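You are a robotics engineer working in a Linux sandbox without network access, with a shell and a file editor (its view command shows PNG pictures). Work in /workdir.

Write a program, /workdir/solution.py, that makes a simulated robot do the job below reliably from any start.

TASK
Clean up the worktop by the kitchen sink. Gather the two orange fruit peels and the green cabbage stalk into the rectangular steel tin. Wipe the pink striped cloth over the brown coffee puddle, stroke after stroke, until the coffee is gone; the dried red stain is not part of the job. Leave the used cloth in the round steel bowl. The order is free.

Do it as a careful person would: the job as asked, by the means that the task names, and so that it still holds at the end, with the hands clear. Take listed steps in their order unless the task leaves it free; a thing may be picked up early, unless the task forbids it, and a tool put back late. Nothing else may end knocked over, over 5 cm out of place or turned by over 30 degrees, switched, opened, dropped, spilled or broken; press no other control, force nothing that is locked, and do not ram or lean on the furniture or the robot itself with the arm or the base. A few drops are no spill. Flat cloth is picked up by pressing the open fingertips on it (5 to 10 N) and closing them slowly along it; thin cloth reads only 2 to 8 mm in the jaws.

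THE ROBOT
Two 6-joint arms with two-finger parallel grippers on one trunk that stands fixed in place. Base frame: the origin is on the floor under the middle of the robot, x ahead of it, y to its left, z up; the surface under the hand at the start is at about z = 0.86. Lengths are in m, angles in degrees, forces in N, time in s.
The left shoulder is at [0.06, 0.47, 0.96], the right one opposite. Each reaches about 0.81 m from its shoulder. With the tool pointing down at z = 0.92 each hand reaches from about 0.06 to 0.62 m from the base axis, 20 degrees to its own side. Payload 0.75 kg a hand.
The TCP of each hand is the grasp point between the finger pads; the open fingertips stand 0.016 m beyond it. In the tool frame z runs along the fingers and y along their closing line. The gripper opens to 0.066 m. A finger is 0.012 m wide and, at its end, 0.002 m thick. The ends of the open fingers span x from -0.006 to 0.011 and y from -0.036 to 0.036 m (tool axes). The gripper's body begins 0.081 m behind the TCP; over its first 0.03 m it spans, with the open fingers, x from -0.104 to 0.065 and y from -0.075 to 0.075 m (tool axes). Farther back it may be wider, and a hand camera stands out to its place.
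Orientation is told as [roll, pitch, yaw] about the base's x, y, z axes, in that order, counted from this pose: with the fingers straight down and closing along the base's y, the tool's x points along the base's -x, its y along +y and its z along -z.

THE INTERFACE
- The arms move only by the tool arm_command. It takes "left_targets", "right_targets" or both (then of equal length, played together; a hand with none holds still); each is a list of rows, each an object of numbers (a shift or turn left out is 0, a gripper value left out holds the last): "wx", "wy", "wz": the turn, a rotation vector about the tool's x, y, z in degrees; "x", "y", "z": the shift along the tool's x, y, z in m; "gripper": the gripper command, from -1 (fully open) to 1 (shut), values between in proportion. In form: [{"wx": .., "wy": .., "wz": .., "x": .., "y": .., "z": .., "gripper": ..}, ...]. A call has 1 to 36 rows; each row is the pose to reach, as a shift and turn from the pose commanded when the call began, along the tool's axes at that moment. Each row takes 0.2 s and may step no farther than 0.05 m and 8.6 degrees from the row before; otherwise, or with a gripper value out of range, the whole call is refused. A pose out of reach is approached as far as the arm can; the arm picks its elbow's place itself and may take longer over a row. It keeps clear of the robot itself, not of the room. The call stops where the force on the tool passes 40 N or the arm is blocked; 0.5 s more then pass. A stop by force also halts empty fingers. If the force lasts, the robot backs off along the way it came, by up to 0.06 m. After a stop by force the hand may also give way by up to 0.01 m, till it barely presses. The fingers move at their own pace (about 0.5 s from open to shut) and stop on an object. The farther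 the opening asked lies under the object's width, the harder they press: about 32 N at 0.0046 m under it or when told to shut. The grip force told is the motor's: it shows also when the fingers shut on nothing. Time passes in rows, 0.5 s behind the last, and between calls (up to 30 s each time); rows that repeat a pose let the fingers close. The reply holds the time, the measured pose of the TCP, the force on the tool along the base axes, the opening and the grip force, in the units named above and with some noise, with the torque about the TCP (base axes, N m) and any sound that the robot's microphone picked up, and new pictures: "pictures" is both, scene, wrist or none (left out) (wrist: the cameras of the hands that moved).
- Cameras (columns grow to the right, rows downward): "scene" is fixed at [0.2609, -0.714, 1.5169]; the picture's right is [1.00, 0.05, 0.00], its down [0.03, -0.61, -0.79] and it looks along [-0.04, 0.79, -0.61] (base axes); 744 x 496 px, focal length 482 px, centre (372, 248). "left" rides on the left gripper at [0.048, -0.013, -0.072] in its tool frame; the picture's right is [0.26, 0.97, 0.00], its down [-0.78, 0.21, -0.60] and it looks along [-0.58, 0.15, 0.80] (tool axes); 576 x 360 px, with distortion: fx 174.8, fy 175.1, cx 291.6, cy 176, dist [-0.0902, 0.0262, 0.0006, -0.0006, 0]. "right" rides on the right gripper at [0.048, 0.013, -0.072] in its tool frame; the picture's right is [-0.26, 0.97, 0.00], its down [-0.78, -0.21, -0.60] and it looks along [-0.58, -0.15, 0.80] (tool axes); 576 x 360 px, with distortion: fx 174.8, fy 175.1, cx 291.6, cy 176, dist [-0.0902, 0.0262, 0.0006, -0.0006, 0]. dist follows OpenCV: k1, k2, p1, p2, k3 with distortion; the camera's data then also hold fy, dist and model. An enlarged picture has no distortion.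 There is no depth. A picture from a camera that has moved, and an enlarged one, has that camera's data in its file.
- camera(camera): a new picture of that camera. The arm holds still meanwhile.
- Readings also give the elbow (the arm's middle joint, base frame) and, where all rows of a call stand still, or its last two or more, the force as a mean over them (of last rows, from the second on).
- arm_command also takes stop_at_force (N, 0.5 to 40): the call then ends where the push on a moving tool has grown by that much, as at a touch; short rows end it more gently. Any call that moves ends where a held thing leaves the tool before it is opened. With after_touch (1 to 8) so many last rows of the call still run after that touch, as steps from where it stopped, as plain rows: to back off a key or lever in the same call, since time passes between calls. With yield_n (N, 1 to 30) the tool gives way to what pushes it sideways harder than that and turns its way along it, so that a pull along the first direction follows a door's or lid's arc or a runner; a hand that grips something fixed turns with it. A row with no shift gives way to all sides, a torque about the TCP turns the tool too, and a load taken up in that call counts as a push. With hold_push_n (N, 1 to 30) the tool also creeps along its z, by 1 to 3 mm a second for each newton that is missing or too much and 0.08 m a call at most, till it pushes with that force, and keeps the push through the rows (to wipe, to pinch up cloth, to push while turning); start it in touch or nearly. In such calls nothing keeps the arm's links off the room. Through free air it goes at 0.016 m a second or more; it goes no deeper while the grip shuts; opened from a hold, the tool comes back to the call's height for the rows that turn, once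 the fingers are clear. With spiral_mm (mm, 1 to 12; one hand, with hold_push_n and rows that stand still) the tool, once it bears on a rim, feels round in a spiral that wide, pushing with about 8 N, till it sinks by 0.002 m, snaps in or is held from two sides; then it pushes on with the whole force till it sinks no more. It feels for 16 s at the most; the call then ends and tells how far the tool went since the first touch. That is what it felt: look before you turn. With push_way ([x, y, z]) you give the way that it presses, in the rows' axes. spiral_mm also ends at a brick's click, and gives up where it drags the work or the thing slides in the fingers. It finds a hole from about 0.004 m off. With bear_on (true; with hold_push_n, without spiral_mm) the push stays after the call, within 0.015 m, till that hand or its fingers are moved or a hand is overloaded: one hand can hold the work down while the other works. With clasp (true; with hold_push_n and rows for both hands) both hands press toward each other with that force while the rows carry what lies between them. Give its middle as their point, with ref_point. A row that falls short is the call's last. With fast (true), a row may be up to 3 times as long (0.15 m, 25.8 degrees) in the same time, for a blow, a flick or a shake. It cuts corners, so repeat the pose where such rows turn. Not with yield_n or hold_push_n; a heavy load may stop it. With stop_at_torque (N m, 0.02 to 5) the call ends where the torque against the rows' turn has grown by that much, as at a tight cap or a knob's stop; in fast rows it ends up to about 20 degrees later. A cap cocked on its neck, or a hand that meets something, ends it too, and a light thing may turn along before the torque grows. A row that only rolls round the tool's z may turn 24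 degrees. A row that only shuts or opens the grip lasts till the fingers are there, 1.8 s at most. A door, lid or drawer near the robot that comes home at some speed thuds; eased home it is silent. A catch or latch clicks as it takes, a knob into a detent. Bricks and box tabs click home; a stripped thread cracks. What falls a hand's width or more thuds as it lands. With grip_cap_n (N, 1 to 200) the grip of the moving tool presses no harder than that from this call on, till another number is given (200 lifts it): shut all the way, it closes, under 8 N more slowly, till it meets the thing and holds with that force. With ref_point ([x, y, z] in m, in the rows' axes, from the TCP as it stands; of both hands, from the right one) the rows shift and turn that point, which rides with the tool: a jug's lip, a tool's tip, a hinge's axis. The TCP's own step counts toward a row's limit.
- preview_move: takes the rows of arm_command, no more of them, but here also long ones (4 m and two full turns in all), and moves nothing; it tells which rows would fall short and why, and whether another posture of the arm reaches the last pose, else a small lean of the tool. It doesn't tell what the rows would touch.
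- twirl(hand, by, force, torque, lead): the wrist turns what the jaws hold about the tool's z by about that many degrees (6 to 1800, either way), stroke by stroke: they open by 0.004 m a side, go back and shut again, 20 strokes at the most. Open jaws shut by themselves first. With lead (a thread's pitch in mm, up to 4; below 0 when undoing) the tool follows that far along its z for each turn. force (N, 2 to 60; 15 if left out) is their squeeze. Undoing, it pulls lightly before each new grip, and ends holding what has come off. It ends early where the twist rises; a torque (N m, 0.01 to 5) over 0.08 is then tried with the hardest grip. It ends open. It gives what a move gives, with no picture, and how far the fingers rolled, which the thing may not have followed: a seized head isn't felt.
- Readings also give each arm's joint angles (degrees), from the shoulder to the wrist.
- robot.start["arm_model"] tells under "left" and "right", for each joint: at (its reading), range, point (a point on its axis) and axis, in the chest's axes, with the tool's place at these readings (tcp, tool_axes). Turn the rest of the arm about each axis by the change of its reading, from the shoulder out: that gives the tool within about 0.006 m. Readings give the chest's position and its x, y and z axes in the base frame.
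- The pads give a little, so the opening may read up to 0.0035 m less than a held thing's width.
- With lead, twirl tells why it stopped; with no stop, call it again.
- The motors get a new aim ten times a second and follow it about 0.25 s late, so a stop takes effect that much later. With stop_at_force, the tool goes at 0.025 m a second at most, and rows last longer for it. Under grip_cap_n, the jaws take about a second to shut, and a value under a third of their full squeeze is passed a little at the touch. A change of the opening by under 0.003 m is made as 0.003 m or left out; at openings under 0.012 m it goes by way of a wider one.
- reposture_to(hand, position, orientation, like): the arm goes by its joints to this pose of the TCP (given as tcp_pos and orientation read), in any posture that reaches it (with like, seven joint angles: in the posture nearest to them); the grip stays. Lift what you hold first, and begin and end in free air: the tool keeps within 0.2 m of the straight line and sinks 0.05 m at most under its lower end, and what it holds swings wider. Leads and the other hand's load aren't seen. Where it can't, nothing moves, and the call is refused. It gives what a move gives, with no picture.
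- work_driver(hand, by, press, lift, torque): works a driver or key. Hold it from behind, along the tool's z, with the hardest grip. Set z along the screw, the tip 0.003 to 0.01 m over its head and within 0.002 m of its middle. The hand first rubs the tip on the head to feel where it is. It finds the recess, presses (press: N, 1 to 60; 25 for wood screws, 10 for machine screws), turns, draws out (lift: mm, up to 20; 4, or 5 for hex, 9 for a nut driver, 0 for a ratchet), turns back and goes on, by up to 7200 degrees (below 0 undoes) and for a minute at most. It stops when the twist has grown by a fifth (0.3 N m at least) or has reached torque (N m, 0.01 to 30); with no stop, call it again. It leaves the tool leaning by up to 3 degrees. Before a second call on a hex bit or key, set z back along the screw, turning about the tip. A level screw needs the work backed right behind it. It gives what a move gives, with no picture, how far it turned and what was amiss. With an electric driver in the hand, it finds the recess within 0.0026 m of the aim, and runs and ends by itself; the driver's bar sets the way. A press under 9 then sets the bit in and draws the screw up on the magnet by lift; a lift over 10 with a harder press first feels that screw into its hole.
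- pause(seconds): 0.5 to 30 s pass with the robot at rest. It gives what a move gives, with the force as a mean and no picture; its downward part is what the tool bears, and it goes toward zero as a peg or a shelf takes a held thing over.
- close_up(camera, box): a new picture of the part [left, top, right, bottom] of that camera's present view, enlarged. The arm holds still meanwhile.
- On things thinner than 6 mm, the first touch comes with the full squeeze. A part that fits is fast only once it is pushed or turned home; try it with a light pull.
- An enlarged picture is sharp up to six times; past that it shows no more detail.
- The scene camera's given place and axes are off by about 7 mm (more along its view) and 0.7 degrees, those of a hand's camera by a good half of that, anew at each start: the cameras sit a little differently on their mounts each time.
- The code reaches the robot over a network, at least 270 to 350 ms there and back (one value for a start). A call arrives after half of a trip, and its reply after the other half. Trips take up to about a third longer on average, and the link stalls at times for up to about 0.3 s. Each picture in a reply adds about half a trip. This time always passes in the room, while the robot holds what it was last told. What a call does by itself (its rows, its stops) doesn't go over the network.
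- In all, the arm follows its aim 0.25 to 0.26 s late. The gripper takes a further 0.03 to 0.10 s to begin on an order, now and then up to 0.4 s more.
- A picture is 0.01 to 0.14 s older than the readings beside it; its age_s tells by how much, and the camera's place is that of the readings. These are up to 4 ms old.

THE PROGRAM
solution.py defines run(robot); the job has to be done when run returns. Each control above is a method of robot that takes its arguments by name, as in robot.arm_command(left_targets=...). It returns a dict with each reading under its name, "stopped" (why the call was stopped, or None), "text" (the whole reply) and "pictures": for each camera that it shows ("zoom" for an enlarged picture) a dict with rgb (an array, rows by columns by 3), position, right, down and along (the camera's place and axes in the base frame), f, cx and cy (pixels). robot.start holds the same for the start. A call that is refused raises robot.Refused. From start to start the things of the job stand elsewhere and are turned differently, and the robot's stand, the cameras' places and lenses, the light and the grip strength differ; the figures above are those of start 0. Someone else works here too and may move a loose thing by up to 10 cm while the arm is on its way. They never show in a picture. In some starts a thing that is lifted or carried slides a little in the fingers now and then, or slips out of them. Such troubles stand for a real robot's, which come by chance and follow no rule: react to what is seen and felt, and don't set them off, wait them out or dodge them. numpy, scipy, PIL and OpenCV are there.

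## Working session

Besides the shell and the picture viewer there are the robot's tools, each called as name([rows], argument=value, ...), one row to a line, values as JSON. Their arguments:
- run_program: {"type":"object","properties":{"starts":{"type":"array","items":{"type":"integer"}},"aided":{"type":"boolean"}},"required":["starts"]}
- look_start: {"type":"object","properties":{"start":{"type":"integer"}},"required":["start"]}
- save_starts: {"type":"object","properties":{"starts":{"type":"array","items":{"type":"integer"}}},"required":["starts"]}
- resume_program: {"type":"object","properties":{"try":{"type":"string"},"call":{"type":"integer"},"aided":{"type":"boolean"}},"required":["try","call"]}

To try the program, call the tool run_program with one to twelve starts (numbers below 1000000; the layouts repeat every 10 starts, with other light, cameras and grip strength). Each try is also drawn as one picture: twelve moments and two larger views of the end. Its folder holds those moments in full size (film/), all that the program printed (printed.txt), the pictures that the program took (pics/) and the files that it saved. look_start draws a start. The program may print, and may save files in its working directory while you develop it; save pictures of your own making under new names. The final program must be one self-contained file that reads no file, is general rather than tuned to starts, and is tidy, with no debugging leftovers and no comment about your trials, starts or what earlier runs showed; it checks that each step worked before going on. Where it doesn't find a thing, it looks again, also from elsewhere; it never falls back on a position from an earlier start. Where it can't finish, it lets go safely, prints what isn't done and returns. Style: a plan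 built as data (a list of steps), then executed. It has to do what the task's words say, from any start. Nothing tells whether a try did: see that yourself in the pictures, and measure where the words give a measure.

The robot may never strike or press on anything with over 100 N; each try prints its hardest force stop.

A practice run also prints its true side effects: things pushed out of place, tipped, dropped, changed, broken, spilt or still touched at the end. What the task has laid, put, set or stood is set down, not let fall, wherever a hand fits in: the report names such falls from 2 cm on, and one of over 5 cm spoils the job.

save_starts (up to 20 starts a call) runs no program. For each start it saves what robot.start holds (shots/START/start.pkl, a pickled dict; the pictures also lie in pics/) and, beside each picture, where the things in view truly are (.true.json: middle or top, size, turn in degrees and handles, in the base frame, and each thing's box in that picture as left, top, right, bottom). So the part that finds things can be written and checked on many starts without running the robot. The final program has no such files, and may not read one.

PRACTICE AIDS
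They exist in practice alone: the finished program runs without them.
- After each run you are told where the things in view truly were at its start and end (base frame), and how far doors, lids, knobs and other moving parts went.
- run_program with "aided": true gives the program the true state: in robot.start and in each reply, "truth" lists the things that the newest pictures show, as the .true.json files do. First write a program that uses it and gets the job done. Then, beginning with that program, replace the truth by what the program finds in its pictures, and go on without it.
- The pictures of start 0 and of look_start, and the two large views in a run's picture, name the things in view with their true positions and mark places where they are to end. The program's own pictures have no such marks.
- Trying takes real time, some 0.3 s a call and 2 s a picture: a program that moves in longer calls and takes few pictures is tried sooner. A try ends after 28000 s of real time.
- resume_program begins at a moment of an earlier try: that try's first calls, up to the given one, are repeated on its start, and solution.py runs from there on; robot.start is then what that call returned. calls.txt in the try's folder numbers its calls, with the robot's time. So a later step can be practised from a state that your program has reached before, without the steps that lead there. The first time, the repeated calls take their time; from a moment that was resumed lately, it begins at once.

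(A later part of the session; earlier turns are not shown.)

```bash
cd /workdir && wc -l src/*.py && cat src/10_geometry.py src/15_kin.py src/20_view.py
```

```text
   59 src/10_geometry.py
   37 src/15_kin.py
  177 src/20_view.py
  261 src/30_find.py
  212 src/40_room.py
  178 src/50_arm.py
  386 src/60_job.py
   43 src/90_run.py
 1353 total
"""Cleans the worktop: scraps into the tin, coffee wiped up, cloth into the bowl.

The left hand gathers the scraps and the right hand works the cloth. Each hand finds its
things with its own camera, just before it acts, and checks what came of each act.
"""
from copy import copy
from dataclasses import dataclass, replace
from functools import lru_cache
from itertools import product
from typing import Callable

import cv2
import numpy as np
from scipy.ndimage import map_coordinates
from scipy.optimize import minimize
from scipy.spatial.transform import Rotation

# Sizes of the things and of the hand, in metres.
TOP = 0.86                                   # nominal height of the worktop
SCRAP = np.array([0.058, 0.031, 0.014])      # length, width, height
TIN = np.array([0.160, 0.075, 0.060])
BOWL_RADIUS, BOWL_HEIGHT = 0.078, 0.041
CLOTH_SIDE = 0.15
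TIP = 0.016                                  # from the TCP to the fingertips
OPEN = 0.066
CARRY = TOP + 0.125                          # the TCP's height on its way, well above the rims

UP = np.array([0.0, 0.0, 1.0])
FINGERS_DOWN = np.diag([-1.0, 1.0, -1.0])


# ---------------------------------------------------------------- geometry

def turn(axes, angles):
    return Rotation.from_euler(axes, angles, degrees=True).as_matrix()


@lru_cache(maxsize=4096)
def hand_turn(yaw, lean, roll):
    """Tool axes for a yaw, a lean about the closing line and a roll across it (degrees)."""
    return turn('ZYX', [yaw, lean, roll]) @ FINGERS_DOWN


def heading(angle):
    return np.array([np.cos(np.radians(angle)), np.sin(np.radians(angle))])


def wrap(angle, period=360.0):
    return (angle + period / 2) % period - period / 2


def at(xy, z):
    return np.array([xy[0], xy[1], z])


def norm(v):
    return float(np.linalg.norm(v))


class Chain:
    """The arm's joints, from the model that the robot gives at the start."""

    def __init__(self, model, chest, chest_axes):
        self.used = [k for k, axis in enumerate(model['axis']) if norm(axis) > 0.5]
        chest_axes = np.array(chest_axes).T
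        self.rest = np.radians(model['at'])[self.used]
        self.range = np.radians(model['range'])[self.used]
        self.axes = np.array(model['axis'])[self.used] @ chest_axes.T
        self.points = np.array(model['point'])[self.used] @ chest_axes.T + chest
        self.tcp = chest_axes @ model['tcp'] + chest
        self.tool = chest_axes @ np.array(model['tool_axes']).T

    def forward(self, joints):
        """The TCP, the tool's axes and the Jacobian at these joint angles (radians)."""
        steps = Rotation.from_rotvec(self.axes * (joints - self.rest)[:, None]).as_matrix()
        turned, shift, axes, points = np.eye(3), np.zeros(3), [], []
        for step, axis, point in zip(steps, self.axes, self.points):
            axes.append(turned @ axis)
            points.append(turned @ point + shift)
            turned = turned @ step
            shift = points[-1] - turned @ point
        tcp = turned @ self.tcp + shift
        return tcp, turned @ self.tool, np.vstack([np.cross(axes, tcp - np.array(points)).T, np.array(axes).T])

    def solve(self, position, tool, joints):
        """Joint angles for a pose, found from the given ones on; None if it is out of reach."""
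        for _ in range(25):
            tcp, axes, jacobian = self.forward(joints)
            miss = np.r_[position - tcp, Rotation.from_matrix(tool @ axes.T).as_rotvec()]
            if norm(miss) < 1e-4:
                return joints
            step = jacobian.T @ np.linalg.solve(jacobian @ jacobian.T + 1e-5 * np.eye(6), miss)
            joints = joints + step * min(1.0, 0.4 / np.abs(step).max())
        return None


# ---------------------------------------------------------------- pictures

@dataclass
class Map:
    """A picture laid onto a level plane: rows run along x, columns along y."""
    rgb: np.ndarray
    seen: np.ndarray
    corner: np.ndarray
    step: float

    def to_xy(self, cells):
        return self.corner + np.asarray(cells) * self.step

    def to_cells(self, xy):
        return (np.asarray(xy) - self.corner) / self.step

    def grid(self):
        return self.to_xy(np.moveaxis(np.indices(self.seen.shape), 0, -1))


class View:
    """A hand camera's picture, with the fingers masked."""

    def __init__(self, picture, tcp, tool, gap):
        self.picture, self.rgb = picture, picture['rgb']
        self.tcp, self.tool = tcp, tool
        self.eye = np.array(picture['position'])
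        self.axes = np.array([picture[k] for k in ('right', 'down', 'along')]).T
        self.white = np.array([160.0, 160.0, 160.0])
        self.clear = self._past_fingers(gap)

    def as_from(self, tcp, tool):
        """The same picture, taken to have been made with the hand there."""
        other, swing = copy(self), tool @ self.tool.T
        other.tcp, other.tool = tcp, tool
        other.axes, other.eye = swing @ self.axes, tcp + swing @ (self.eye - self.tcp)
        return other

    def project(self, points):
        """Pixels of points in the base frame; those behind the lens land far outside."""
        c = (np.asarray(points) - self.eye) @ self.axes
        depth = np.maximum(c[..., 2], 1e-3)
        x, y = np.clip(c[..., 0] / depth, -4, 4), np.clip(c[..., 1] / depth, -4, 4)
        k1, k2, p1, p2, k3 = self.picture.get('dist', np.zeros(5))
        r = x * x + y * y
        radial = 1 + r * (k1 + r * (k2 + r * k3))
        u = x * radial + 2 * p1 * x * y + p2 * (r + 2 * x * x)
        v = y * radial + p1 * (r + 2 * y * y) + 2 * p2 * x * y
        p = self.picture
        return np.stack([p['f'] * u + p['cx'], p.get('fy', p['f']) * v + p['cy']], -1)

    def _past_fingers(self, gap):
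        """The pixels that the fingers leave free: all but the dark ones near their outline."""
        near = np.zeros(self.rgb.shape[:2], np.uint8)
        for side in (-1, 1):
            outline = finger_points(gap, side, margin=0.005)
            pixels = self.project(self.tcp + outline @ self.tool.T).clip(-3000, 3000)
            cv2.fillConvexPoly(near, cv2.convexHull(pixels.astype(np.int32)), 1)
        dark = cv2.blur(self.rgb.max(2), (3, 3)) < 75
        fingers = cv2.morphologyEx((dark & (near > 0)).astype(np.uint8), cv2.MORPH_CLOSE, np.ones((9, 9)))
        return cv2.dilate(fingers, np.ones((5, 5))) == 0

    def sample(self, points):
        """The colours at a grid of points in the base frame, and which of them are in sight."""
        pixels = self.project(points).clip(-9, 3000).astype(np.float32)
        rgb = cv2.remap(self.rgb.astype(np.float32), pixels, None, cv2.INTER_LINEAR,
                        borderMode=cv2.BORDER_REPLICATE)
        seen = cv2.remap(self.clear.astype(np.uint8), pixels, None, cv2.INTER_NEAREST) > 0
        return (rgb + 1) / self.white, seen

    def map(self, z, low, high, step=0.001):
        low = np.asarray(low, float)
        shape = np.ceil((np.asarray(high) - low) / step).astype(int)
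        xy = low + np.moveaxis(np.indices(shape), 0, -1) * step
        return Map(*self.sample(np.dstack([xy, np.full(shape, z)])), low, step)

    def balance(self, z, low, high):
        """Takes the bare worktop within these bounds as white."""
        top = self.map(z, low, high, 0.004)
        rgb = top.rgb[top.seen] * self.white
        rgb = rgb[(rgb.min(1) > 0.7 * rgb.max(1)) & (rgb.min(1) > 50)]
        if len(rgb) > 50:
            rgb = rgb[rgb.sum(1) >= np.percentile(rgb.sum(1), 30)]
            self.white = np.median(rgb / rgb.mean(1, keepdims=True), 0) * np.median(rgb)


def finger_points(gap, side, margin=0.0):
    """Points along the edges of one finger, in the tool frame."""
    points = []
    for rise in np.linspace(-margin, 0.088, 12):
        part = np.clip(rise / 0.063, 0, 1)
        across = (-0.006 - 0.024 * part - margin, 0.010 + 0.017 * part + margin)
        outward = (0.006 * part - margin, 0.003 + 0.025 * part + margin)
        points += [(x, side * (gap / 2 + y), TIP - rise) for x in across for y in outward]
    return np.array(points)


TIP_STEP = 0.0004
TIP_GRID = np.moveaxis(np.mgrid[-0.02:0.03:TIP_STEP, -0.06:0.06:TIP_STEP, TIP:1][..., 0], 0, -1)


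def fingertip_map(view):
    """The picture's brightness, laid onto the plane of the fingertips."""
    return view.sample(view.tcp + TIP_GRID @ view.tool.T)[0].max(2)


def camera_shift(view, brightness):
    """How far the camera sits off its given place, in the tool frame, judged by the corners
    of the open fingertips in a fingertip map. None if they don't stand out."""
    reach = 22
    x, y = np.mgrid[-reach:reach + 1, -reach:reach + 1]
    inward = np.minimum(-y, (0.42 * y - x) / 1.08)
    wedge = (np.tanh(inward) * (np.abs(inward) < 7)).astype(np.float32)
    wedge /= np.where(wedge > 0, wedge[wedge > 0].sum(), -wedge[wedge < 0].sum())
    dark = np.clip((0.7 - brightness) / 0.3, 0, 1).astype(np.float32)
    corners = []
    for side in (-1, 1):
        match = cv2.filter2D(dark, -1, wedge[:, ::-side]) * (TIP_GRID[..., 1] * side > 0.018)
        corners.append(TIP_GRID[np.unravel_index(match.argmax(), match.shape)])
        if match.max() < 0.6:
            return None
    across, eye = corners[1] - corners[0], view.tool.T @ (view.eye - view.tcp)
    shift = (0.008, 0, TIP) - (np.mean(corners, 0) - eye) * OPEN / across[1] - eye
    return shift if abs(across[0]) < 0.0025 and norm(shift) < 0.018 else None


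def straight_edges(view):
    """The straight edges in a picture: the normals of their planes of sight, and their lengths."""
    p, scale = view.picture, 1.3
    height, width = view.rgb.shape[:2]
    lens = np.array([[p['f'], 0, p['cx']], [0, p.get('fy', p['f']), p['cy']], [0, 0, 1]])
    size = int(width * scale * 1.04), int(height * scale * 1.1)
    flat = np.array([[p['f'] * scale, 0, size[0] / 2], [0, p['f'] * scale, size[1] / 2], [0, 0, 1]])
    lookup = cv2.initUndistortRectifyMap(lens, np.array(p['dist']), None, flat, size, cv2.CV_32FC1)
    grey = cv2.cvtColor(view.rgb, cv2.COLOR_RGB2GRAY)
    grey = cv2.GaussianBlur(cv2.remap(grey, *lookup, cv2.INTER_CUBIC, borderMode=cv2.BORDER_REPLICATE), (0, 0), 1.0)
    cloth = cv2.dilate(is_pink(cv2.blur(view.rgb, (3, 3)) / view.white).astype(np.uint8), np.ones((9, 9)))
    usable = cv2.remap((view.clear & (cloth == 0)).astype(np.uint8), *lookup, cv2.INTER_NEAREST)
    usable = cv2.erode(usable, np.ones((3, 3)), borderValue=0)
    found = cv2.createLineSegmentDetector(cv2.LSD_REFINE_STD, 1.0, 0.9).detect(
        (255 * (grey / 255.0) ** 0.7).astype(np.uint8))[0]
    ends = np.zeros((0, 2, 2)) if found is None else found.reshape(-1, 2, 2)
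    length = np.linalg.norm(ends[:, 0] - ends[:, 1], axis=1)
    middle = np.clip(ends.mean(1), 0, np.array(size) - 1).astype(int)
    keep = (length > 18) & (usable[middle[:, 1], middle[:, 0]] > 0)
    rays = np.dstack([ends[keep], np.ones((keep.sum(), 2))]) @ np.linalg.inv(flat).T
    normals = np.cross(rays[:, 0], rays[:, 1])
    return normals / np.linalg.norm(normals, axis=1, keepdims=True) @ view.axes.T, length[keep]


def squaring_turn(view, spread=0.044):
    """The small turn (about spread radians) that sets the kitchen's edges square and upright."""
    normals, length = straight_edges(view)
    prior = np.eye(3) / spread ** 2

    def votes(turns, width):
        miss = np.abs(Rotation.from_rotvec(turns).as_matrix() @ normals.T).min(1)
        return np.exp(-(miss / width) ** 2) @ np.minimum(length, 120) - 15 * np.sum(turns @ prior * turns, 1)

    def refine(guess):
        for slack in (2, 2, 2, 1, 1, 1, 1, 1):
            turned = normals @ Rotation.from_rotvec(guess).as_matrix().T
            axis = np.abs(turned).argmin(1)
            miss = turned[np.arange(len(turned)), axis]
            slope = np.cross(turned, np.eye(3)[axis])
            sigma = slack * (0.003 + 0.25 / length)
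            weight = 1 / sigma ** 2 / (1 + (miss / (1.5 * sigma)) ** 2) ** 2
            guess = guess - np.linalg.solve((slope.T * weight) @ slope + prior,
                                            slope.T @ (weight * miss) + prior @ guess)
        return guess

    trials = np.array(list(product(np.linspace(-3, 3, 21), repeat=3))) * spread
    leading = trials[np.argsort(-votes(trials, max(0.008, 0.3 * spread)))[:40]]
    refined = np.array([refine(guess) for guess in leading])
    return refined[np.argmax(votes(refined, 0.009))]
```

```bash
cd /workdir && cat src/30_find.py
```

```text
# ---------------------------------------------------------------- finding things
# Colours are told relative to the bare worktop, which counts as (1, 1, 1).

def is_pink(rgb):
    r, g, b = np.moveaxis(rgb, -1, 0)
    return (r > 1.2 * g) & (b > 0.93 * g) & (b > 0.42 * r) & (r > 0.3)


def is_mint(rgb):
    r, g, b = np.moveaxis(rgb, -1, 0)
    return (g > 1.1 * r) & (b > 0.86 * g) & (b < 1.01 * g) & (g > 0.4)


def is_peel(rgb):
    r, g, b = np.moveaxis(rgb, -1, 0)
    return (b < 0.86 * g) & (b < 0.78 * r) & (g < 0.96 * r) & (g > 0.5 * r) & (r > 0.5)


def is_stalk(rgb):
    r, g, b = np.moveaxis(rgb, -1, 0)
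    return (b < 0.85 * g) & (g > 0.96 * r) & (g > 0.35)


def is_coffee(rgb):
    r, g, b = np.moveaxis(rgb, -1, 0)
    return (b < 0.8 * g) & (g < 0.84 * r) & (r > 0.25) & (r < 0.85)


def is_worktop(rgb):
    return (rgb.min(-1) > 0.8 * rgb.max(-1)) & (rgb.min(-1) > 0.4)


SCRAP_COLOURS = {'peel': is_peel, 'stalk': is_stalk}


@dataclass
class Thing:
    xy: np.ndarray
    yaw: float = 0.0        # of its long axis
    score: float = 1.0
    kind: str = ''

    def local(self, xy):
        return (np.asarray(xy)[..., :2] - self.xy) @ np.array([heading(self.yaw), heading(self.yaw + 90)]).T

    def place(self, uv):
        return self.xy + np.asarray(uv) @ np.array([heading(self.yaw), heading(self.yaw + 90)])


def patches(mask, step, least, bridge=0.0):
    """The connected parts of a mask that cover at least so many square metres, largest first."""
    mask = cv2.morphologyEx(mask.astype(np.uint8), cv2.MORPH_OPEN, np.ones((3, 3)))
    if bridge:
        size = int(bridge / step) | 1
        mask = cv2.morphologyEx(mask, cv2.MORPH_CLOSE, cv2.getStructuringElement(cv2.MORPH_ELLIPSE, (size, size)))
    count, labels, stats, _ = cv2.connectedComponentsWithStats(mask)
    areas = stats[:, cv2.CC_STAT_AREA] * step ** 2
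    return [labels == k for k in sorted(range(1, count), key=lambda k: -areas[k]) if areas[k] >= least]


def silhouette(view, plane, z, footprint, height):
    """What an upright body on the worktop covers on a map at height z, from 0 to 1."""
    points = np.vstack([np.c_[footprint, np.full(len(footprint), h)] for h in (TOP, TOP + height)])
    reach = (view.eye[2] - z) / np.maximum(view.eye[2] - points[:, 2:], 0.01)
    cells = plane.to_cells(view.eye[:2] + (points[:, :2] - view.eye[:2]) * reach)
    cover = np.zeros(plane.seen.shape, np.uint8)
    cv2.fillConvexPoly(cover, cv2.convexHull((cells[:, ::-1] * 16).astype(np.int32)), 255, cv2.LINE_AA, 4)
    return cover / 255.0


def find_door(view):
    """The near right corner of the mint door, which stands out farthest of the appliances."""
    plane = view.map(TOP + 0.008, (0.25, -0.2), (0.7, 0.7), 0.002)
    mint = (is_mint(cv2.blur(plane.rgb, (3, 3))) & plane.seen).astype(np.float32)
    foot = (np.minimum(mint[3:-4], mint[7:]) * (1 - mint[:-7]) * plane.seen[:-7]).sum(1) * plane.step
    if foot.max() < 0.1:
        return None
    row = int(np.argmax(foot))
    x = plane.to_xy([row, 0])[0]
    y, z = np.meshgrid(plane.grid()[0, :, 1], TOP + np.arange(0.02, 0.26, 0.004))
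    rgb, seen = view.sample(np.dstack([np.full_like(y, x), y, z]))
    share = (is_mint(rgb) & seen).sum(0) / np.maximum(seen.sum(0), 12)
    edge = int(np.argmax(share > 0.4))
    if edge < 10 or seen[:, edge - 5].sum() < 12 or share[edge:edge + 15].mean() < 0.5:
        return None
    return np.array([x, y[0, edge]]) if mint[row + 6, :edge - 10].sum() < 10 else None


SCRAP_OUTLINE = np.array([(1, 0.15), (0.35, 1), (-0.35, 1), (-1, 0.15), (-1, -0.15), (-0.35, -1), (0.35, -1),
                          (1, -0.15)]) * SCRAP[:2] / 2 * 0.95


def fit_scrap(view, guess):
    """Fits a scrap's outline to the picture; what is neither scrap nor worktop may be hiding it."""
    z = TOP + SCRAP[2] / 2
    plane = view.map(z, guess.xy - 0.05, guess.xy + 0.05)
    own = SCRAP_COLOURS[guess.kind](plane.rgb) & plane.seen
    other = is_worktop(plane.rgb) & plane.seen & ~own
    evidence = cv2.GaussianBlur(own - 1.0 * other, (0, 0), 1.0)

    def cover(x):
        outline = Thing(guess.xy + x[:2] * 0.001, guess.yaw + 2 * x[2]).place(SCRAP_OUTLINE)
        return silhouette(view, plane, z, outline, SCRAP[2])

    fits = [minimize(lambda x: 0.1 * x[:2] @ x[:2] - np.sum(cover(x) * evidence), np.zeros(3), method='Nelder-Mead',
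                     options={'initial_simplex': np.vstack([np.zeros(3), 4 * np.eye(3)]) + [0, 0, swing],
                              'xatol': 0.2, 'fatol': 1.0}) for swing in (-15, 0, 15)]
    x = min(fits, key=lambda fit: fit.fun).x
    body = cover(x)
    return Thing(guess.xy + x[:2] * 0.001, wrap(guess.yaw + 2 * x[2], 180), np.sum(body * evidence) / body.sum(), guess.kind)


def find_scraps(view, low, high, mirrors=()):
    """The scraps within these bounds. mirrors: footprints and heights of steel things to look past."""
    z = TOP + SCRAP[2] / 2
    plane = view.map(z, low, high)
    free = plane.seen.copy()
    for footprint, height in mirrors:
        free &= silhouette(view, plane, z, footprint, height) < 0.5
    rgb, found = cv2.blur(plane.rgb, (3, 3)), []
    for kind, colour in SCRAP_COLOURS.items():
        for part in patches(colour(rgb) & free, plane.step, 3e-4):
            points = plane.to_xy(np.argwhere(part))
            if len(points) * plane.step ** 2 > 4.5e-3 or (kind == 'peel' and np.median(rgb[part][:, 0]) < 0.75):
                continue
            for _ in range(2):
                long_axis = np.linalg.eigh(np.cov(points.T))[1][:, 1]
                guess = Thing(points.mean(0), np.degrees(np.arctan2(long_axis[1], long_axis[0])), 0, kind)
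                scrap = fit_scrap(view, guess)
                if scrap.score > 0.3:
                    found.append(scrap)
                points = points[np.any(np.abs(scrap.local(points)) > SCRAP[:2] / 2 + 0.006, 1)]
                if len(points) * plane.step ** 2 < 6e-4:
                    break
    return found


def tin_outline():
    """Points on the tin's rim, their normals and the side that each belongs to."""
    long, short = TIN[0] / 2 - 0.0015, TIN[1] / 2 - 0.0015
    rows = [(u, s * short, 0, 1, s > 0) for s in (-1, 1) for u in np.linspace(-1, 1, 24) * (long - 0.012)]
    rows += [(s * long, v, 1, 0, 2 + (s > 0)) for s in (-1, 1) for v in np.linspace(-1, 1, 10) * (short - 0.012)]
    return np.array(rows)


def bowl_outline():
    angles = np.arange(0, 360, 6)
    return np.c_[heading(angles).T * (BOWL_RADIUS - 0.002), heading(angles).T, angles // 90]


def edge_field(view, z, low, high, step, blur):
    """A map and, for each of its cells, how strongly an edge runs there and which way."""
    plane = view.map(z, low, high, step)
    grey = cv2.GaussianBlur(np.sqrt(plane.rgb.mean(2)), (0, 0), 0.8)
    gx, gy = np.gradient(grey, step)
    tensor = np.dstack([gx * gx, gx * gy, gy * gy]) / (gx * gx + gy * gy + (0.03 / step) ** 2)[..., None]
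    soft = is_pink(plane.rgb) | is_peel(plane.rgb) | is_stalk(plane.rgb)
    blind = cv2.dilate((soft | ~plane.seen).astype(np.uint8), np.ones((5, 5))) > 0
    tensor[blind] = (0.3, 0, 0.3)
    return plane, cv2.GaussianBlur(tensor, (0, 0), blur / step)


def edge_weights(normals):
    """Weights on an edge field that reward edges across these normals and fine those along them."""
    x, y = normals.T
    return np.stack([x * x - 0.5 * y * y, 3 * x * y, y * y - 0.5 * x * x], -1)


def search_rim(view, outline, z, low, high, yaws):
    """The best place for a rim with its middle within these bounds."""
    step, pad = 0.002, 46
    plane, edges = edge_field(view, z, np.asarray(low) - pad * step, np.asarray(high) + pad * step, step, 0.002)
    rows, columns = np.array(plane.seen.shape) - 2 * pad
    best = Thing(np.asarray(low), score=-1)
    for yaw in yaws:
        frame, sides = Thing(np.zeros(2), yaw), np.zeros((4, rows, columns))
        offsets = np.round(frame.place(outline[::2, :2]) / step).astype(int) + pad
        weights = edge_weights(frame.place(outline[::2, 2:4]))
        for (i, j), weight, side in zip(offsets, weights, outline[::2, 4].astype(int)):
            sides[side] += edges[i:i + rows, j:j + columns] @ weight / np.sum(outline[::2, 4] == side)
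        score = np.sqrt(sides.clip(0)).mean(0) ** 2
        if score.max() > best.score:
            best = Thing(plane.to_xy(np.add(np.unravel_index(score.argmax(), score.shape), pad)), yaw, score.max())
    return best


def fit_rim(view, outline, z, guess, give=0.0):
    """Refines a rim's place. give: how far its height may be off."""
    plane, edges = edge_field(view, z, guess.xy - 0.11, guess.xy + 0.11, 0.001, 0.0012)

    def thing(x):
        return Thing(guess.xy + x[:2] * 0.001, guess.yaw + x[2])

    def score(x):
        rim, scale = thing(x), 1 + x[3] * give / 4 / (view.eye[2] - z)
        cells = plane.to_cells(view.eye[:2] + (rim.place(outline[:, :2]) - view.eye[:2]) * scale).T
        sampled = np.stack([map_coordinates(edges[..., k], cells, order=1) for k in range(3)], -1)
        along = np.sum(sampled * edge_weights(rim.place(outline[:, 2:4]) - rim.xy), 1)
        return np.mean([np.sqrt(max(along[outline[:, 4] == side].mean(), 0)) for side in range(4)]) ** 2

    starts = [np.array([i, j, 0.0, 0.0]) for i, j in ((0, 0), (4, 0), (-4, 0), (0, 4), (0, -4))]
    fits = [minimize(lambda x: 0.002 * x[3] ** 2 - score(x), start, method='Nelder-Mead',
                     options={'initial_simplex': start + np.vstack([np.zeros(4), 2 * np.eye(4)]),
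                              'xatol': 0.1, 'fatol': 1e-3}) for start in starts]
    x = min(fits, key=lambda fit: fit.fun).x
    rim = thing(x)
    rim.score = score(x)
    return rim


def find_tin(view, low, high, yaws=range(0, 180, 3), give=0.008):
    z = TOP + TIN[2]
    return fit_rim(view, tin_outline(), z, search_rim(view, tin_outline(), z, low, high, yaws), give)


def find_bowl(view, low, high):
    z = TOP + BOWL_HEIGHT
    return fit_rim(view, bowl_outline(), z, search_rim(view, bowl_outline(), z, low, high, [0]), 0.008)


def find_patch(view, colour, low, high, least, bridge=0.0):
    """The points of the largest patch of a colour on the worktop, and how much of its border is out of sight."""
    plane = view.map(TOP, low, high, 0.002)
    parts = patches(colour(plane.rgb) & plane.seen, plane.step, least, bridge)
    if not parts:
        return None, 1.0
    part = np.pad(parts[0], 2)
    border = cv2.dilate(part.astype(np.uint8), np.ones((5, 5))).astype(bool) & ~part
    return plane.to_xy(np.argwhere(parts[0])), 1 - np.pad(plane.seen, 2)[border].mean()


def find_cloth(view, low, high):
    return find_patch(view, is_pink, low, high, 0.002, bridge=0.024)


def find_coffee(view, low, high):
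    return find_patch(view, is_coffee, low, high, 0.0008)


def lies_in_bowl(view, bowl):
    """Whether the cloth is seen within the bowl's rim, and next to none of it outside."""
    plane = view.map(TOP + BOWL_HEIGHT, bowl.xy - 0.15, bowl.xy + 0.15, 0.002)
    pink = is_pink(cv2.blur(plane.rgb, (3, 3))) & plane.seen
    within = np.linalg.norm(plane.grid() - bowl.xy, axis=-1) < BOWL_RADIUS + 0.005
    inside, outside = np.sum(pink & within) * plane.step ** 2, np.sum(pink & ~within) * plane.step ** 2
    return inside > 0.0015 and outside < 0.15 * inside


def coffee_film(view, low, high):
    """The points within these bounds that are still tinted brown; None if too little is in sight."""
    plane = view.map(TOP, low - 0.04, high + 0.04, 0.002)
    r, g, b = np.moveaxis(np.log(plane.rgb), -1, 0)
    bare = plane.seen & (is_worktop(plane.rgb) | (b < g)) & (r > -1.4)
    bare &= cv2.dilate(is_pink(cv2.blur(plane.rgb, (3, 3))).astype(np.uint8), np.ones((7, 7))) == 0
    inside = np.all((plane.grid() > low) & (plane.grid() < high), -1)
    if bare[inside].mean() < 0.9:
        return None
    weight = cv2.GaussianBlur(bare.astype(np.float32), (0, 0), 3) + 1e-6
    tint = cv2.GaussianBlur((((r + g) / 2 - b) * bare).astype(np.float32), (0, 0), 3) / weight
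    tinted = inside & bare & (tint > np.median(tint[bare & ~inside]) + 0.022)
    return plane.to_xy(np.argwhere(sum(patches(tinted, plane.step, 1.5e-4), np.zeros(tinted.shape))))
```

```bash
cd /workdir && cat src/40_room.py src/50_arm.py
```

```text
# ---------------------------------------------------------------- keeping clear

@dataclass
class Pose:
    position: np.ndarray
    yaw: float = 0.0
    lean: float = 0.0
    roll: float = 0.0

    @property
    def tool(self):
        return hand_turn(self.yaw, self.lean, self.roll)

    @property
    def angles(self):
        return np.array([self.yaw, self.lean, self.roll])

    def moved(self, shift):
        return Pose(self.position + shift, self.yaw, self.lean, self.roll)

    def at_height(self, z):
        return Pose(at(self.position, z), self.yaw, self.lean, self.roll)

    def backed(self, distance):
        return self.moved(-distance * self.tool[:, 2])

    def raised_to(self, z):
        """Drawn back along the fingers up to this height."""
        return self.backed((self.position[2] - z) / self.tool[2, 2])

    def way_to(self, other, step, swing):
        """Evenly spaced poses from here to the other, no farther apart than step and swing."""
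        shift, turns = other.position - self.position, other.angles - self.angles
        count = int(np.ceil(max(norm(shift) / step, norm(turns) / swing, 1)))
        return [Pose(self.position + shift * part, *(self.angles + turns * part))
                for part in np.arange(1, count + 1) / count]


def shell(low, high, spacing):
    """Points on the faces of a box."""
    ticks = [np.linspace(a, b, int(np.ceil((b - a) / spacing)) + 1) for a, b in zip(low, high)]
    points = np.array(list(product(*ticks)))
    return points[np.any(np.isclose(points, low) | np.isclose(points, high), 1)]


GRIPPER_BODY = np.vstack([
    shell((-0.018, -0.075, -0.098), (0.018, 0.075, -0.070), 0.014),      # the fingers' rail
    shell((-0.033, -0.045, -0.125), (0.033, 0.045, -0.070), 0.018),      # motor
    shell((-0.104, -0.021, -0.128), (-0.033, 0.021, -0.081), 0.016),     # bracket
    shell((0.040, -0.027, -0.110), (0.068, 0.027, -0.068), 0.016),       # camera
    shell((-0.035, -0.035, -0.230), (0.035, 0.035, -0.125), 0.020)])     # wrist


@lru_cache(maxsize=64)
def hand_points(gap):
    return np.vstack([finger_points(gap, -1), finger_points(gap, 1), GRIPPER_BODY])


@dataclass
class Block:
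    """An upright box with rounded corners, and the room that the hand should leave it."""
    frame: Thing
    half: tuple
    heights: tuple
    margin: float
    radius: float = 0.0

    def distance(self, points):
        flat = np.abs(self.frame.local(points)) - self.half
        beside = np.linalg.norm(flat.clip(0), axis=-1) + flat.max(-1).clip(None, 0) - self.radius
        above = np.maximum(self.heights[0] - points[..., 2], points[..., 2] - self.heights[1])
        return np.hypot(beside.clip(0), above.clip(0)) + np.maximum(beside, above).clip(None, 0)


def appliances(corner):
    """The fixed things behind the work strip, placed from the corner of the steriliser's door."""
    def block(x, y, z):
        return Block(Thing(corner + [np.mean(x), np.mean(y)]), (np.ptp(x) / 2, np.ptp(y) / 2), TOP + np.array(z), 0.022)

    return [block((0.0, 0.4), (0.0, 0.335), (0.0, 0.36)),                # steriliser
            block((-0.038, 0.01), (0.022, 0.038), (0.085, 0.22)),        # its handle
            block((0.006, 0.4), (-0.41, -0.16), (0.0, 0.22)),            # dryer
            block((-0.006, 0.4), (-0.41, -0.16), (0.22, 0.36)),          # its lid
            block((0.03, 0.4), (-0.16, 0.0), (0.2, 0.36))]               # the gap between: too narrow for the arm


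def tin_block(tin):
    return Block(tin, TIN[:2] / 2, (TOP - 0.1, TOP + TIN[2]), 0.014)


def bowl_block(bowl):
    return Block(bowl, (0, 0), (TOP - 0.1, TOP + BOWL_HEIGHT), 0.014, BOWL_RADIUS)


def scrap_block(scrap):
    return Block(scrap, SCRAP[:2] / 2 - 0.014, (TOP - 0.1, TOP + SCRAP[2]), 0.006, 0.012)


def tin_walls(tin):
    """The tin's four walls as a hand inside meets them."""
    sides = [((way * (TIN[0] / 2 + 0.047), 0), (0.05, 0.1)) for way in (-1, 1)]
    sides += [((0, way * (TIN[1] / 2 + 0.047)), (0.1, 0.05)) for way in (-1, 1)]
    return [Block(Thing(tin.place(middle), tin.yaw), half, (TOP - 0.1, TOP + TIN[2]), 0.006) for middle, half in sides]


def crowding(poses, gap, blocks):
    """For each pose, how hard the hand is pressed for room: 0 with all margins kept, 1 or more in touch."""
    points = hand_points(gap) @ np.array([pose.tool.T for pose in poses])
    points += np.array([pose.position for pose in poses])[:, None]
    cuts = [1 - block.distance(points).min(1) / block.margin for block in blocks]
    cuts.append(1 - (points[:, -len(GRIPPER_BODY):, 2].min(1) - TOP) / 0.018)
    return np.sum(np.clip(cuts, 0, None) ** 2, 0)


@dataclass
class Aim:
    """A pose to come down to, with the opening to come with and how much speaks against it."""
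    pose: Pose
    gap: float
    cost: float
    tight: float = 0.0

    def approach(self):
        """The poses on the way down, the last of them the aim itself."""
        return [self.pose.raised_to(self.pose.position[2] + rise) for rise in (0.075, 0.05, 0.024, 0.0)]


def best_aim(aims, blocks, reaches, path=Aim.approach):
    """The aim of least cost that the arm reaches, counting in how tight its path is; None if all are too tight."""
    best, bound = None, 3.0
    for aim in sorted(aims, key=lambda aim: aim.cost):
        if aim.cost >= bound:
            break
        if aim.cost + crowding([aim.pose], aim.gap, blocks)[0] < bound:
            poses = path(aim)
            aim.tight = crowding(poses, aim.gap, blocks).max()
            if aim.cost + aim.tight < bound and reaches(poses[0]) and reaches(poses[-1]):
                best, bound = aim, aim.cost + aim.tight
    return best


def yaws_along(yaw, yaw_range):
    return [turned for turned in wrap(yaw) + np.arange(-360, 361, 180) if yaw_range[0] <= turned <= yaw_range[1]]


def resting_pose(point, yaw, lean, roll, gap):
    """The pose with the lower fingertip level with a point, and a scrap lying there between the pads."""
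    tool = hand_turn(yaw, lean, roll)
    height = -min(tool[2] @ (x, y, TIP) for x in (-0.006, 0.010) for y in (-gap / 2, gap / 2))
    pad = tool @ [0.002 - 0.004 * np.sign(lean) * (lean / 40) ** 2, 0, 0]
    pad = pad + tool[:, 2] * (SCRAP[2] / 2 - height - pad[2]) / tool[2, 2]
    return Pose(point + at(-pad[:2], height), yaw, lean, roll)


# How far the jaws are turned from square across a scrap: the cost of that, and the width that it shows them.
SKEWS = {0: (0.0, 0.031), 15: (0.02, 0.033), 30: (0.1, 0.039), 45: (0.25, 0.047), 60: (0.5, 0.053), 90: (0.5, 0.058)}


def grasps(scrap, yaw_range):
    """Ways to take a scrap. Best is upright, squarely across it and by its middle. In a tight place the
    hand may lean, take it askew, or stand off to one side so that one finger draws it to the other."""
    for skew in (0, 15, -15, 30, -30, 45, -45, 60, -60, 90):
        penalty, width = SKEWS[abs(skew)]
        spare = (OPEN - width) / 2 - 0.007
        alongs = (0.0, -0.008, 0.008) if abs(skew) < 30 else (0.0,)
        asides = (0.0, -spare, spare) if spare > 0.002 else (0.0,)
        for yaw, lean, roll, aside in product(yaws_along(scrap.yaw + skew, yaw_range),
                                              (-45, -40, -30, -20, -10, 0, 10, 20, 30), range(-10, 11, 5), asides):
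            gap = min(width + 0.019 + 2 * abs(aside), OPEN)
            pose = resting_pose(at(scrap.xy + aside * heading(yaw + 90), TOP), yaw, lean, roll, gap)
            upper_tip = ((gap + width) / 2 + abs(aside)) * np.sin(np.radians(abs(roll)))
            cost = (penalty + 0.06 * (lean / 40) ** 2 + 0.25 * (upper_tip / 0.01) ** 3
                    + 3 * abs(aside) + 0.001 * abs(roll) + 0.01 * abs(yaw + 20) / 180)
            for along in alongs:
                yield Aim(pose.moved(at(along * heading(yaw), 0)), gap, cost + 6 * abs(along))


def open_spot(scrap, pose, corner, loose):
    """The shift by which to draw a scrap, held in this pose, to a spot with room all round."""
    def cost(spot):
        path = pose.way_to(pose.moved(spot - at(scrap.xy, TOP)), 0.015, 6.0)
        hemmed = sum(max(1 - block.distance(spot) / 0.06, 0) ** 2 for block in loose)
        return crowding(path, OPEN, appliances(corner) + loose).mean() + hemmed + abs(spot[0] - corner[0] + 0.135) + abs(spot[1] - scrap.xy[1])

    spots = [np.array([corner[0] - back, scrap.xy[1] + side, TOP])
             for back, side in product((0.11, 0.135, 0.16), np.linspace(-0.06, 0.06, 9))]
    return min(spots, key=cost) - at(scrap.xy, TOP)


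def deposits(tin, filled, held, gap, yaw_range):
    """Ways to set a scrap down in the tin, with the jaws closing along it.
    filled: the two ends along the tin and the top of each scrap in it. held: the scrap's middle in the tool frame."""
    for slot, drop in product(np.linspace(-0.04, 0.04, 17), (0.002, 0.012)):
        ground = max([top for near, far, top in filled if near < slot + gap / 2 and far > slot - gap / 2] + [TOP + 0.004])
        for yaw, lean, roll in product(yaws_along(tin.yaw + 90, yaw_range), range(-20, 21, 10), range(-10, 11, 5)):
            cost = (16 * drop + 8 * (ground - TOP) + 4 * (0.04 - abs(slot)) + 0.15 * abs(lean) / 20
                    + 0.04 * (roll / 10) ** 2 + 0.01 * abs(yaw + 20) / 180)
            pose = resting_pose(at(tin.place((slot, 0)), ground + drop), yaw, lean, roll, gap)
            aside = tin.local(pose.position + pose.tool @ held)[1]
            yield Aim(pose.moved(at(-aside * heading(tin.yaw + 90), 0)), gap, cost)


def cloth_poses(xy, z, gap, reach):
    """Upright poses over a spot or within reach of it, with the jaws closing across the strip."""
    for shift in product(np.linspace(-reach, reach, 9), repeat=2):
        yield Aim(Pose(at(xy + np.array(shift), z), -90.0), gap, 8 * norm(shift))


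def plumb_line(aim):
    return [aim.pose.moved(rise * UP) for rise in (0.1, 0.06, 0.03, 0.0)]


# ---------------------------------------------------------------- the arms

class Setback(Exception):
    """A step did not work out; it may be tried again."""


class Arm:
    """One arm. Each joint reads a little off, which puts the hand some degrees and millimetres out.
    The offsets are worked out from the kitchen's straight edges in pictures and from touching the worktop,
    and the camera's true place from the fingertips that it sees."""

    def __init__(self, robot, side):
        self.robot, self.side = robot, side
        self.sign = 1 if side == 'left' else -1
        self.yaw_range = sorted((-180 * self.sign, 100 * self.sign))
        self.reply = start = robot.start
        self.chain = Chain(start['arm_model'][side], np.array(start['chest position']), start['chest axes'])
        self.offsets = np.zeros(7)      # of the six joints, and of all heights
        self.clues = [(slope, 0.0, 0.006, False) for slope in self.slopes()[:3]]
        self.has_touched = False
        self.backdrop = 0.0             # the brightest of the fingertip maps, in which only the fingers stay dark
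        self.shifts = []                # findings of how far the camera sits off its given place
        self._take_in(start['pictures'][side], square=True)

    def reading(self, name):
        return self.reply[f'{self.side}_{name}']

    @property
    def gap(self):
        return self.reading('finger_gap')

    @property
    def read_tool(self):
        return turn('xyz', self.reading('orientation')) @ FINGERS_DOWN

    def slopes(self):
        """How the offsets shift (three rows) and turn (three rows) the hand in this posture."""
        jacobian = self.chain.forward(np.radians(self.reading('joint angles'))[self.chain.used])[2]
        return np.c_[jacobian, [0, 0, 1, 0, 0, 0]]

    @property
    def pose(self):
        error = self.slopes() @ self.offsets
        tool = Rotation.from_rotvec(error[3:]).as_matrix() @ self.read_tool
        yaw, lean, roll = Rotation.from_matrix(tool @ FINGERS_DOWN).as_euler('ZYX', degrees=True)
        middle = np.mean(self.yaw_range)
        return Pose(self.reading('tcp_pos') + error[:3], middle + wrap(yaw - middle), lean, roll)

    @property
    def tcp(self):
        return self.pose.position

    def _learn(self, clues):
        """Fits the offsets to all clues: slope, error, its spread, and whether it may be plain wrong."""
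        self.clues += clues
        slope, error, spread, doubtful = map(np.array, zip(*self.clues))
        prior, weight = np.diag(1 / np.array([0.06] * 6 + [0.004]) ** 2), 1 / spread ** 2
        for _ in range(10):
            self.offsets = np.linalg.solve((slope.T * weight) @ slope + prior, slope.T @ (weight * error))
            weight = 1 / (spread ** 2 + doubtful * (slope @ self.offsets - error) ** 2)

    def note_touch(self, miss):
        """The hand bears on the worktop, yet seems so much higher than that."""
        slope = self.slopes()[2]
        self._learn([(slope, slope @ self.offsets - miss, 0.0015, False)])
        self.has_touched = True

    def reaches(self, pose):
        joints = self.chain.solve(pose.position, pose.tool, self.chain.rest + np.radians([0, 0, 0, 0, 0, -pose.yaw]))
        low, high = self.chain.range.T
        return joints is not None and min(*(joints - low), *(high - joints)) > np.radians(6)

    def _take_in(self, picture, square):
        view = View(picture, np.array(self.reading('tcp_pos')), self.read_tool, self.gap)
        view.balance(TOP, (0.25, -0.55), (0.42, 0.5))
        if square:
            self._learn([(slope, error, 0.01, True) for slope, error in zip(self.slopes()[3:], squaring_turn(view))])
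        if square and self.gap > OPEN - 0.001 and len(self.shifts) < 5:
            self.backdrop = np.maximum(self.backdrop, fingertip_map(view))
            shift = camera_shift(view, self.backdrop)
            self.shifts += [] if shift is None else [shift]
        if self.shifts:
            view.eye = view.eye + view.tool @ np.median(self.shifts, 0)
        return view.as_from(self.tcp, self.pose.tool)

    def look(self, square=False):
        """A new view. square: it shows enough of the kitchen to learn the hand's turn from."""
        self.reply = {**self.reply, **self.robot.camera(camera=self.side)}
        return self._take_in(self.reply['pictures'][self.side], square)

    def play(self, rows, **options):
        self.reply = self.robot.arm_command(**{f'{self.side}_targets': rows}, **options)
        return self.reply['stopped']

    def rows(self, poses, gap=None):
        now, rows = self.pose, []
        for pose in poses:
            shift = self.read_tool.T @ (pose.position - now.position)
            swing = Rotation.from_matrix(now.tool.T @ pose.tool).as_rotvec(degrees=True)
            rows.append(dict(zip(('x', 'y', 'z', 'wx', 'wy', 'wz'), map(float, np.r_[shift, swing]))))
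            if gap is not None:
                rows[-1]['gripper'] = grip_value(gap)
        return rows

    def glide(self, pose, step, gap=None, **options):
        """Goes straight to a pose, step by step; tells why it was stopped, if it was."""
        while True:
            way = self.pose.way_to(pose, step, 6.0)
            stopped = self.play(self.rows(way[:24], gap), **options)
            if stopped or len(way) <= 24:
                return stopped

    def _unhindered(self, stopped):
        if stopped:
            raise Setback(f'the {self.side} hand was stopped: {stopped}')

    def move(self, pose, step=0.022, gap=None):
        self._unhindered(self.glide(pose, step, gap))

    def follow(self, poses, step, **options):
        """Goes through several poses without a halt."""
        way = [pose for a, b in zip([self.pose] + poses, poses) for pose in a.way_to(b, step, 6.0)]
        for first in range(0, len(way), 36):
            self._unhindered(self.play(self.rows(way[first:first + 36]), **options))

    def settle(self, pose, slack=0.002):
        """Makes up for a sideways miss. The joints lag the way they last moved, so each
        correction is a small hop, which ends going down like the move that is to follow."""
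        for _ in range(3):
            if norm(np.cross(pose.position - self.tcp, pose.tool[:, 2])) < slack and norm(pose.angles - self.pose.angles) < 2.5:
                return
            top = pose.backed(0.022)
            self.follow([top, top, pose], 0.009)

    def travel(self, goal, blocks, retreat, gap=None):
        """Goes to a pose by the shortest of a few ways that keeps clear of the blocks.
        retreat: an x up to which the hand can turn freely."""
        def above(pose, z):
            return pose.raised_to(z) if pose.position[2] < z else pose

        def drawn_in(pose):
            return pose.moved(np.array([min(retreat - pose.position[0], 0), 0, 0]))

        def worst(way):
            poses = [p for a, b in zip([here] + way, way) for p in a.way_to(b, 0.012, 6.0)]
            return crowding(poses, max(self.gap, gap or 0), blocks).max()

        here = self.pose
        out, back = above(here, CARRY), above(goal, CARRY)
        ways = [[goal], [out, back, goal], [out, drawn_in(out), back, goal], [out, drawn_in(back), back, goal],
                [out, drawn_in(out), drawn_in(back), back, goal]]
        if min(here.position[2], goal.position[2]) < CARRY - 0.02:
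            del ways[0]
        for pose in min(ways, key=lambda way: worst(way) + 0.01 * len(way)):
            if norm(pose.position - self.tcp) > 0.004 or norm(pose.angles - self.pose.angles) > 3:
                self.move(pose, gap=gap)

    def set_gap(self, gap, **options):
        self.play([{'gripper': grip_value(gap)}] * 2, **options)

    def sink(self, pose, force):
        """Sinks toward a pose until it bears on something; tells whether it does.
        Friction can feel like a touch, so a stop counts only if a second one follows in the same place."""
        level = None
        for _ in range(4):
            stopped = self.glide(pose, 0.004, stop_at_force=force)
            if not stopped or 'left the tool' in stopped:
                return False
            if level is not None and level - self.tcp[2] < 0.002:
                break
            level = self.tcp[2]
        return True


def grip_value(gap):
    return float(np.clip(1 - 2 * gap / OPEN, -1, 1))
```

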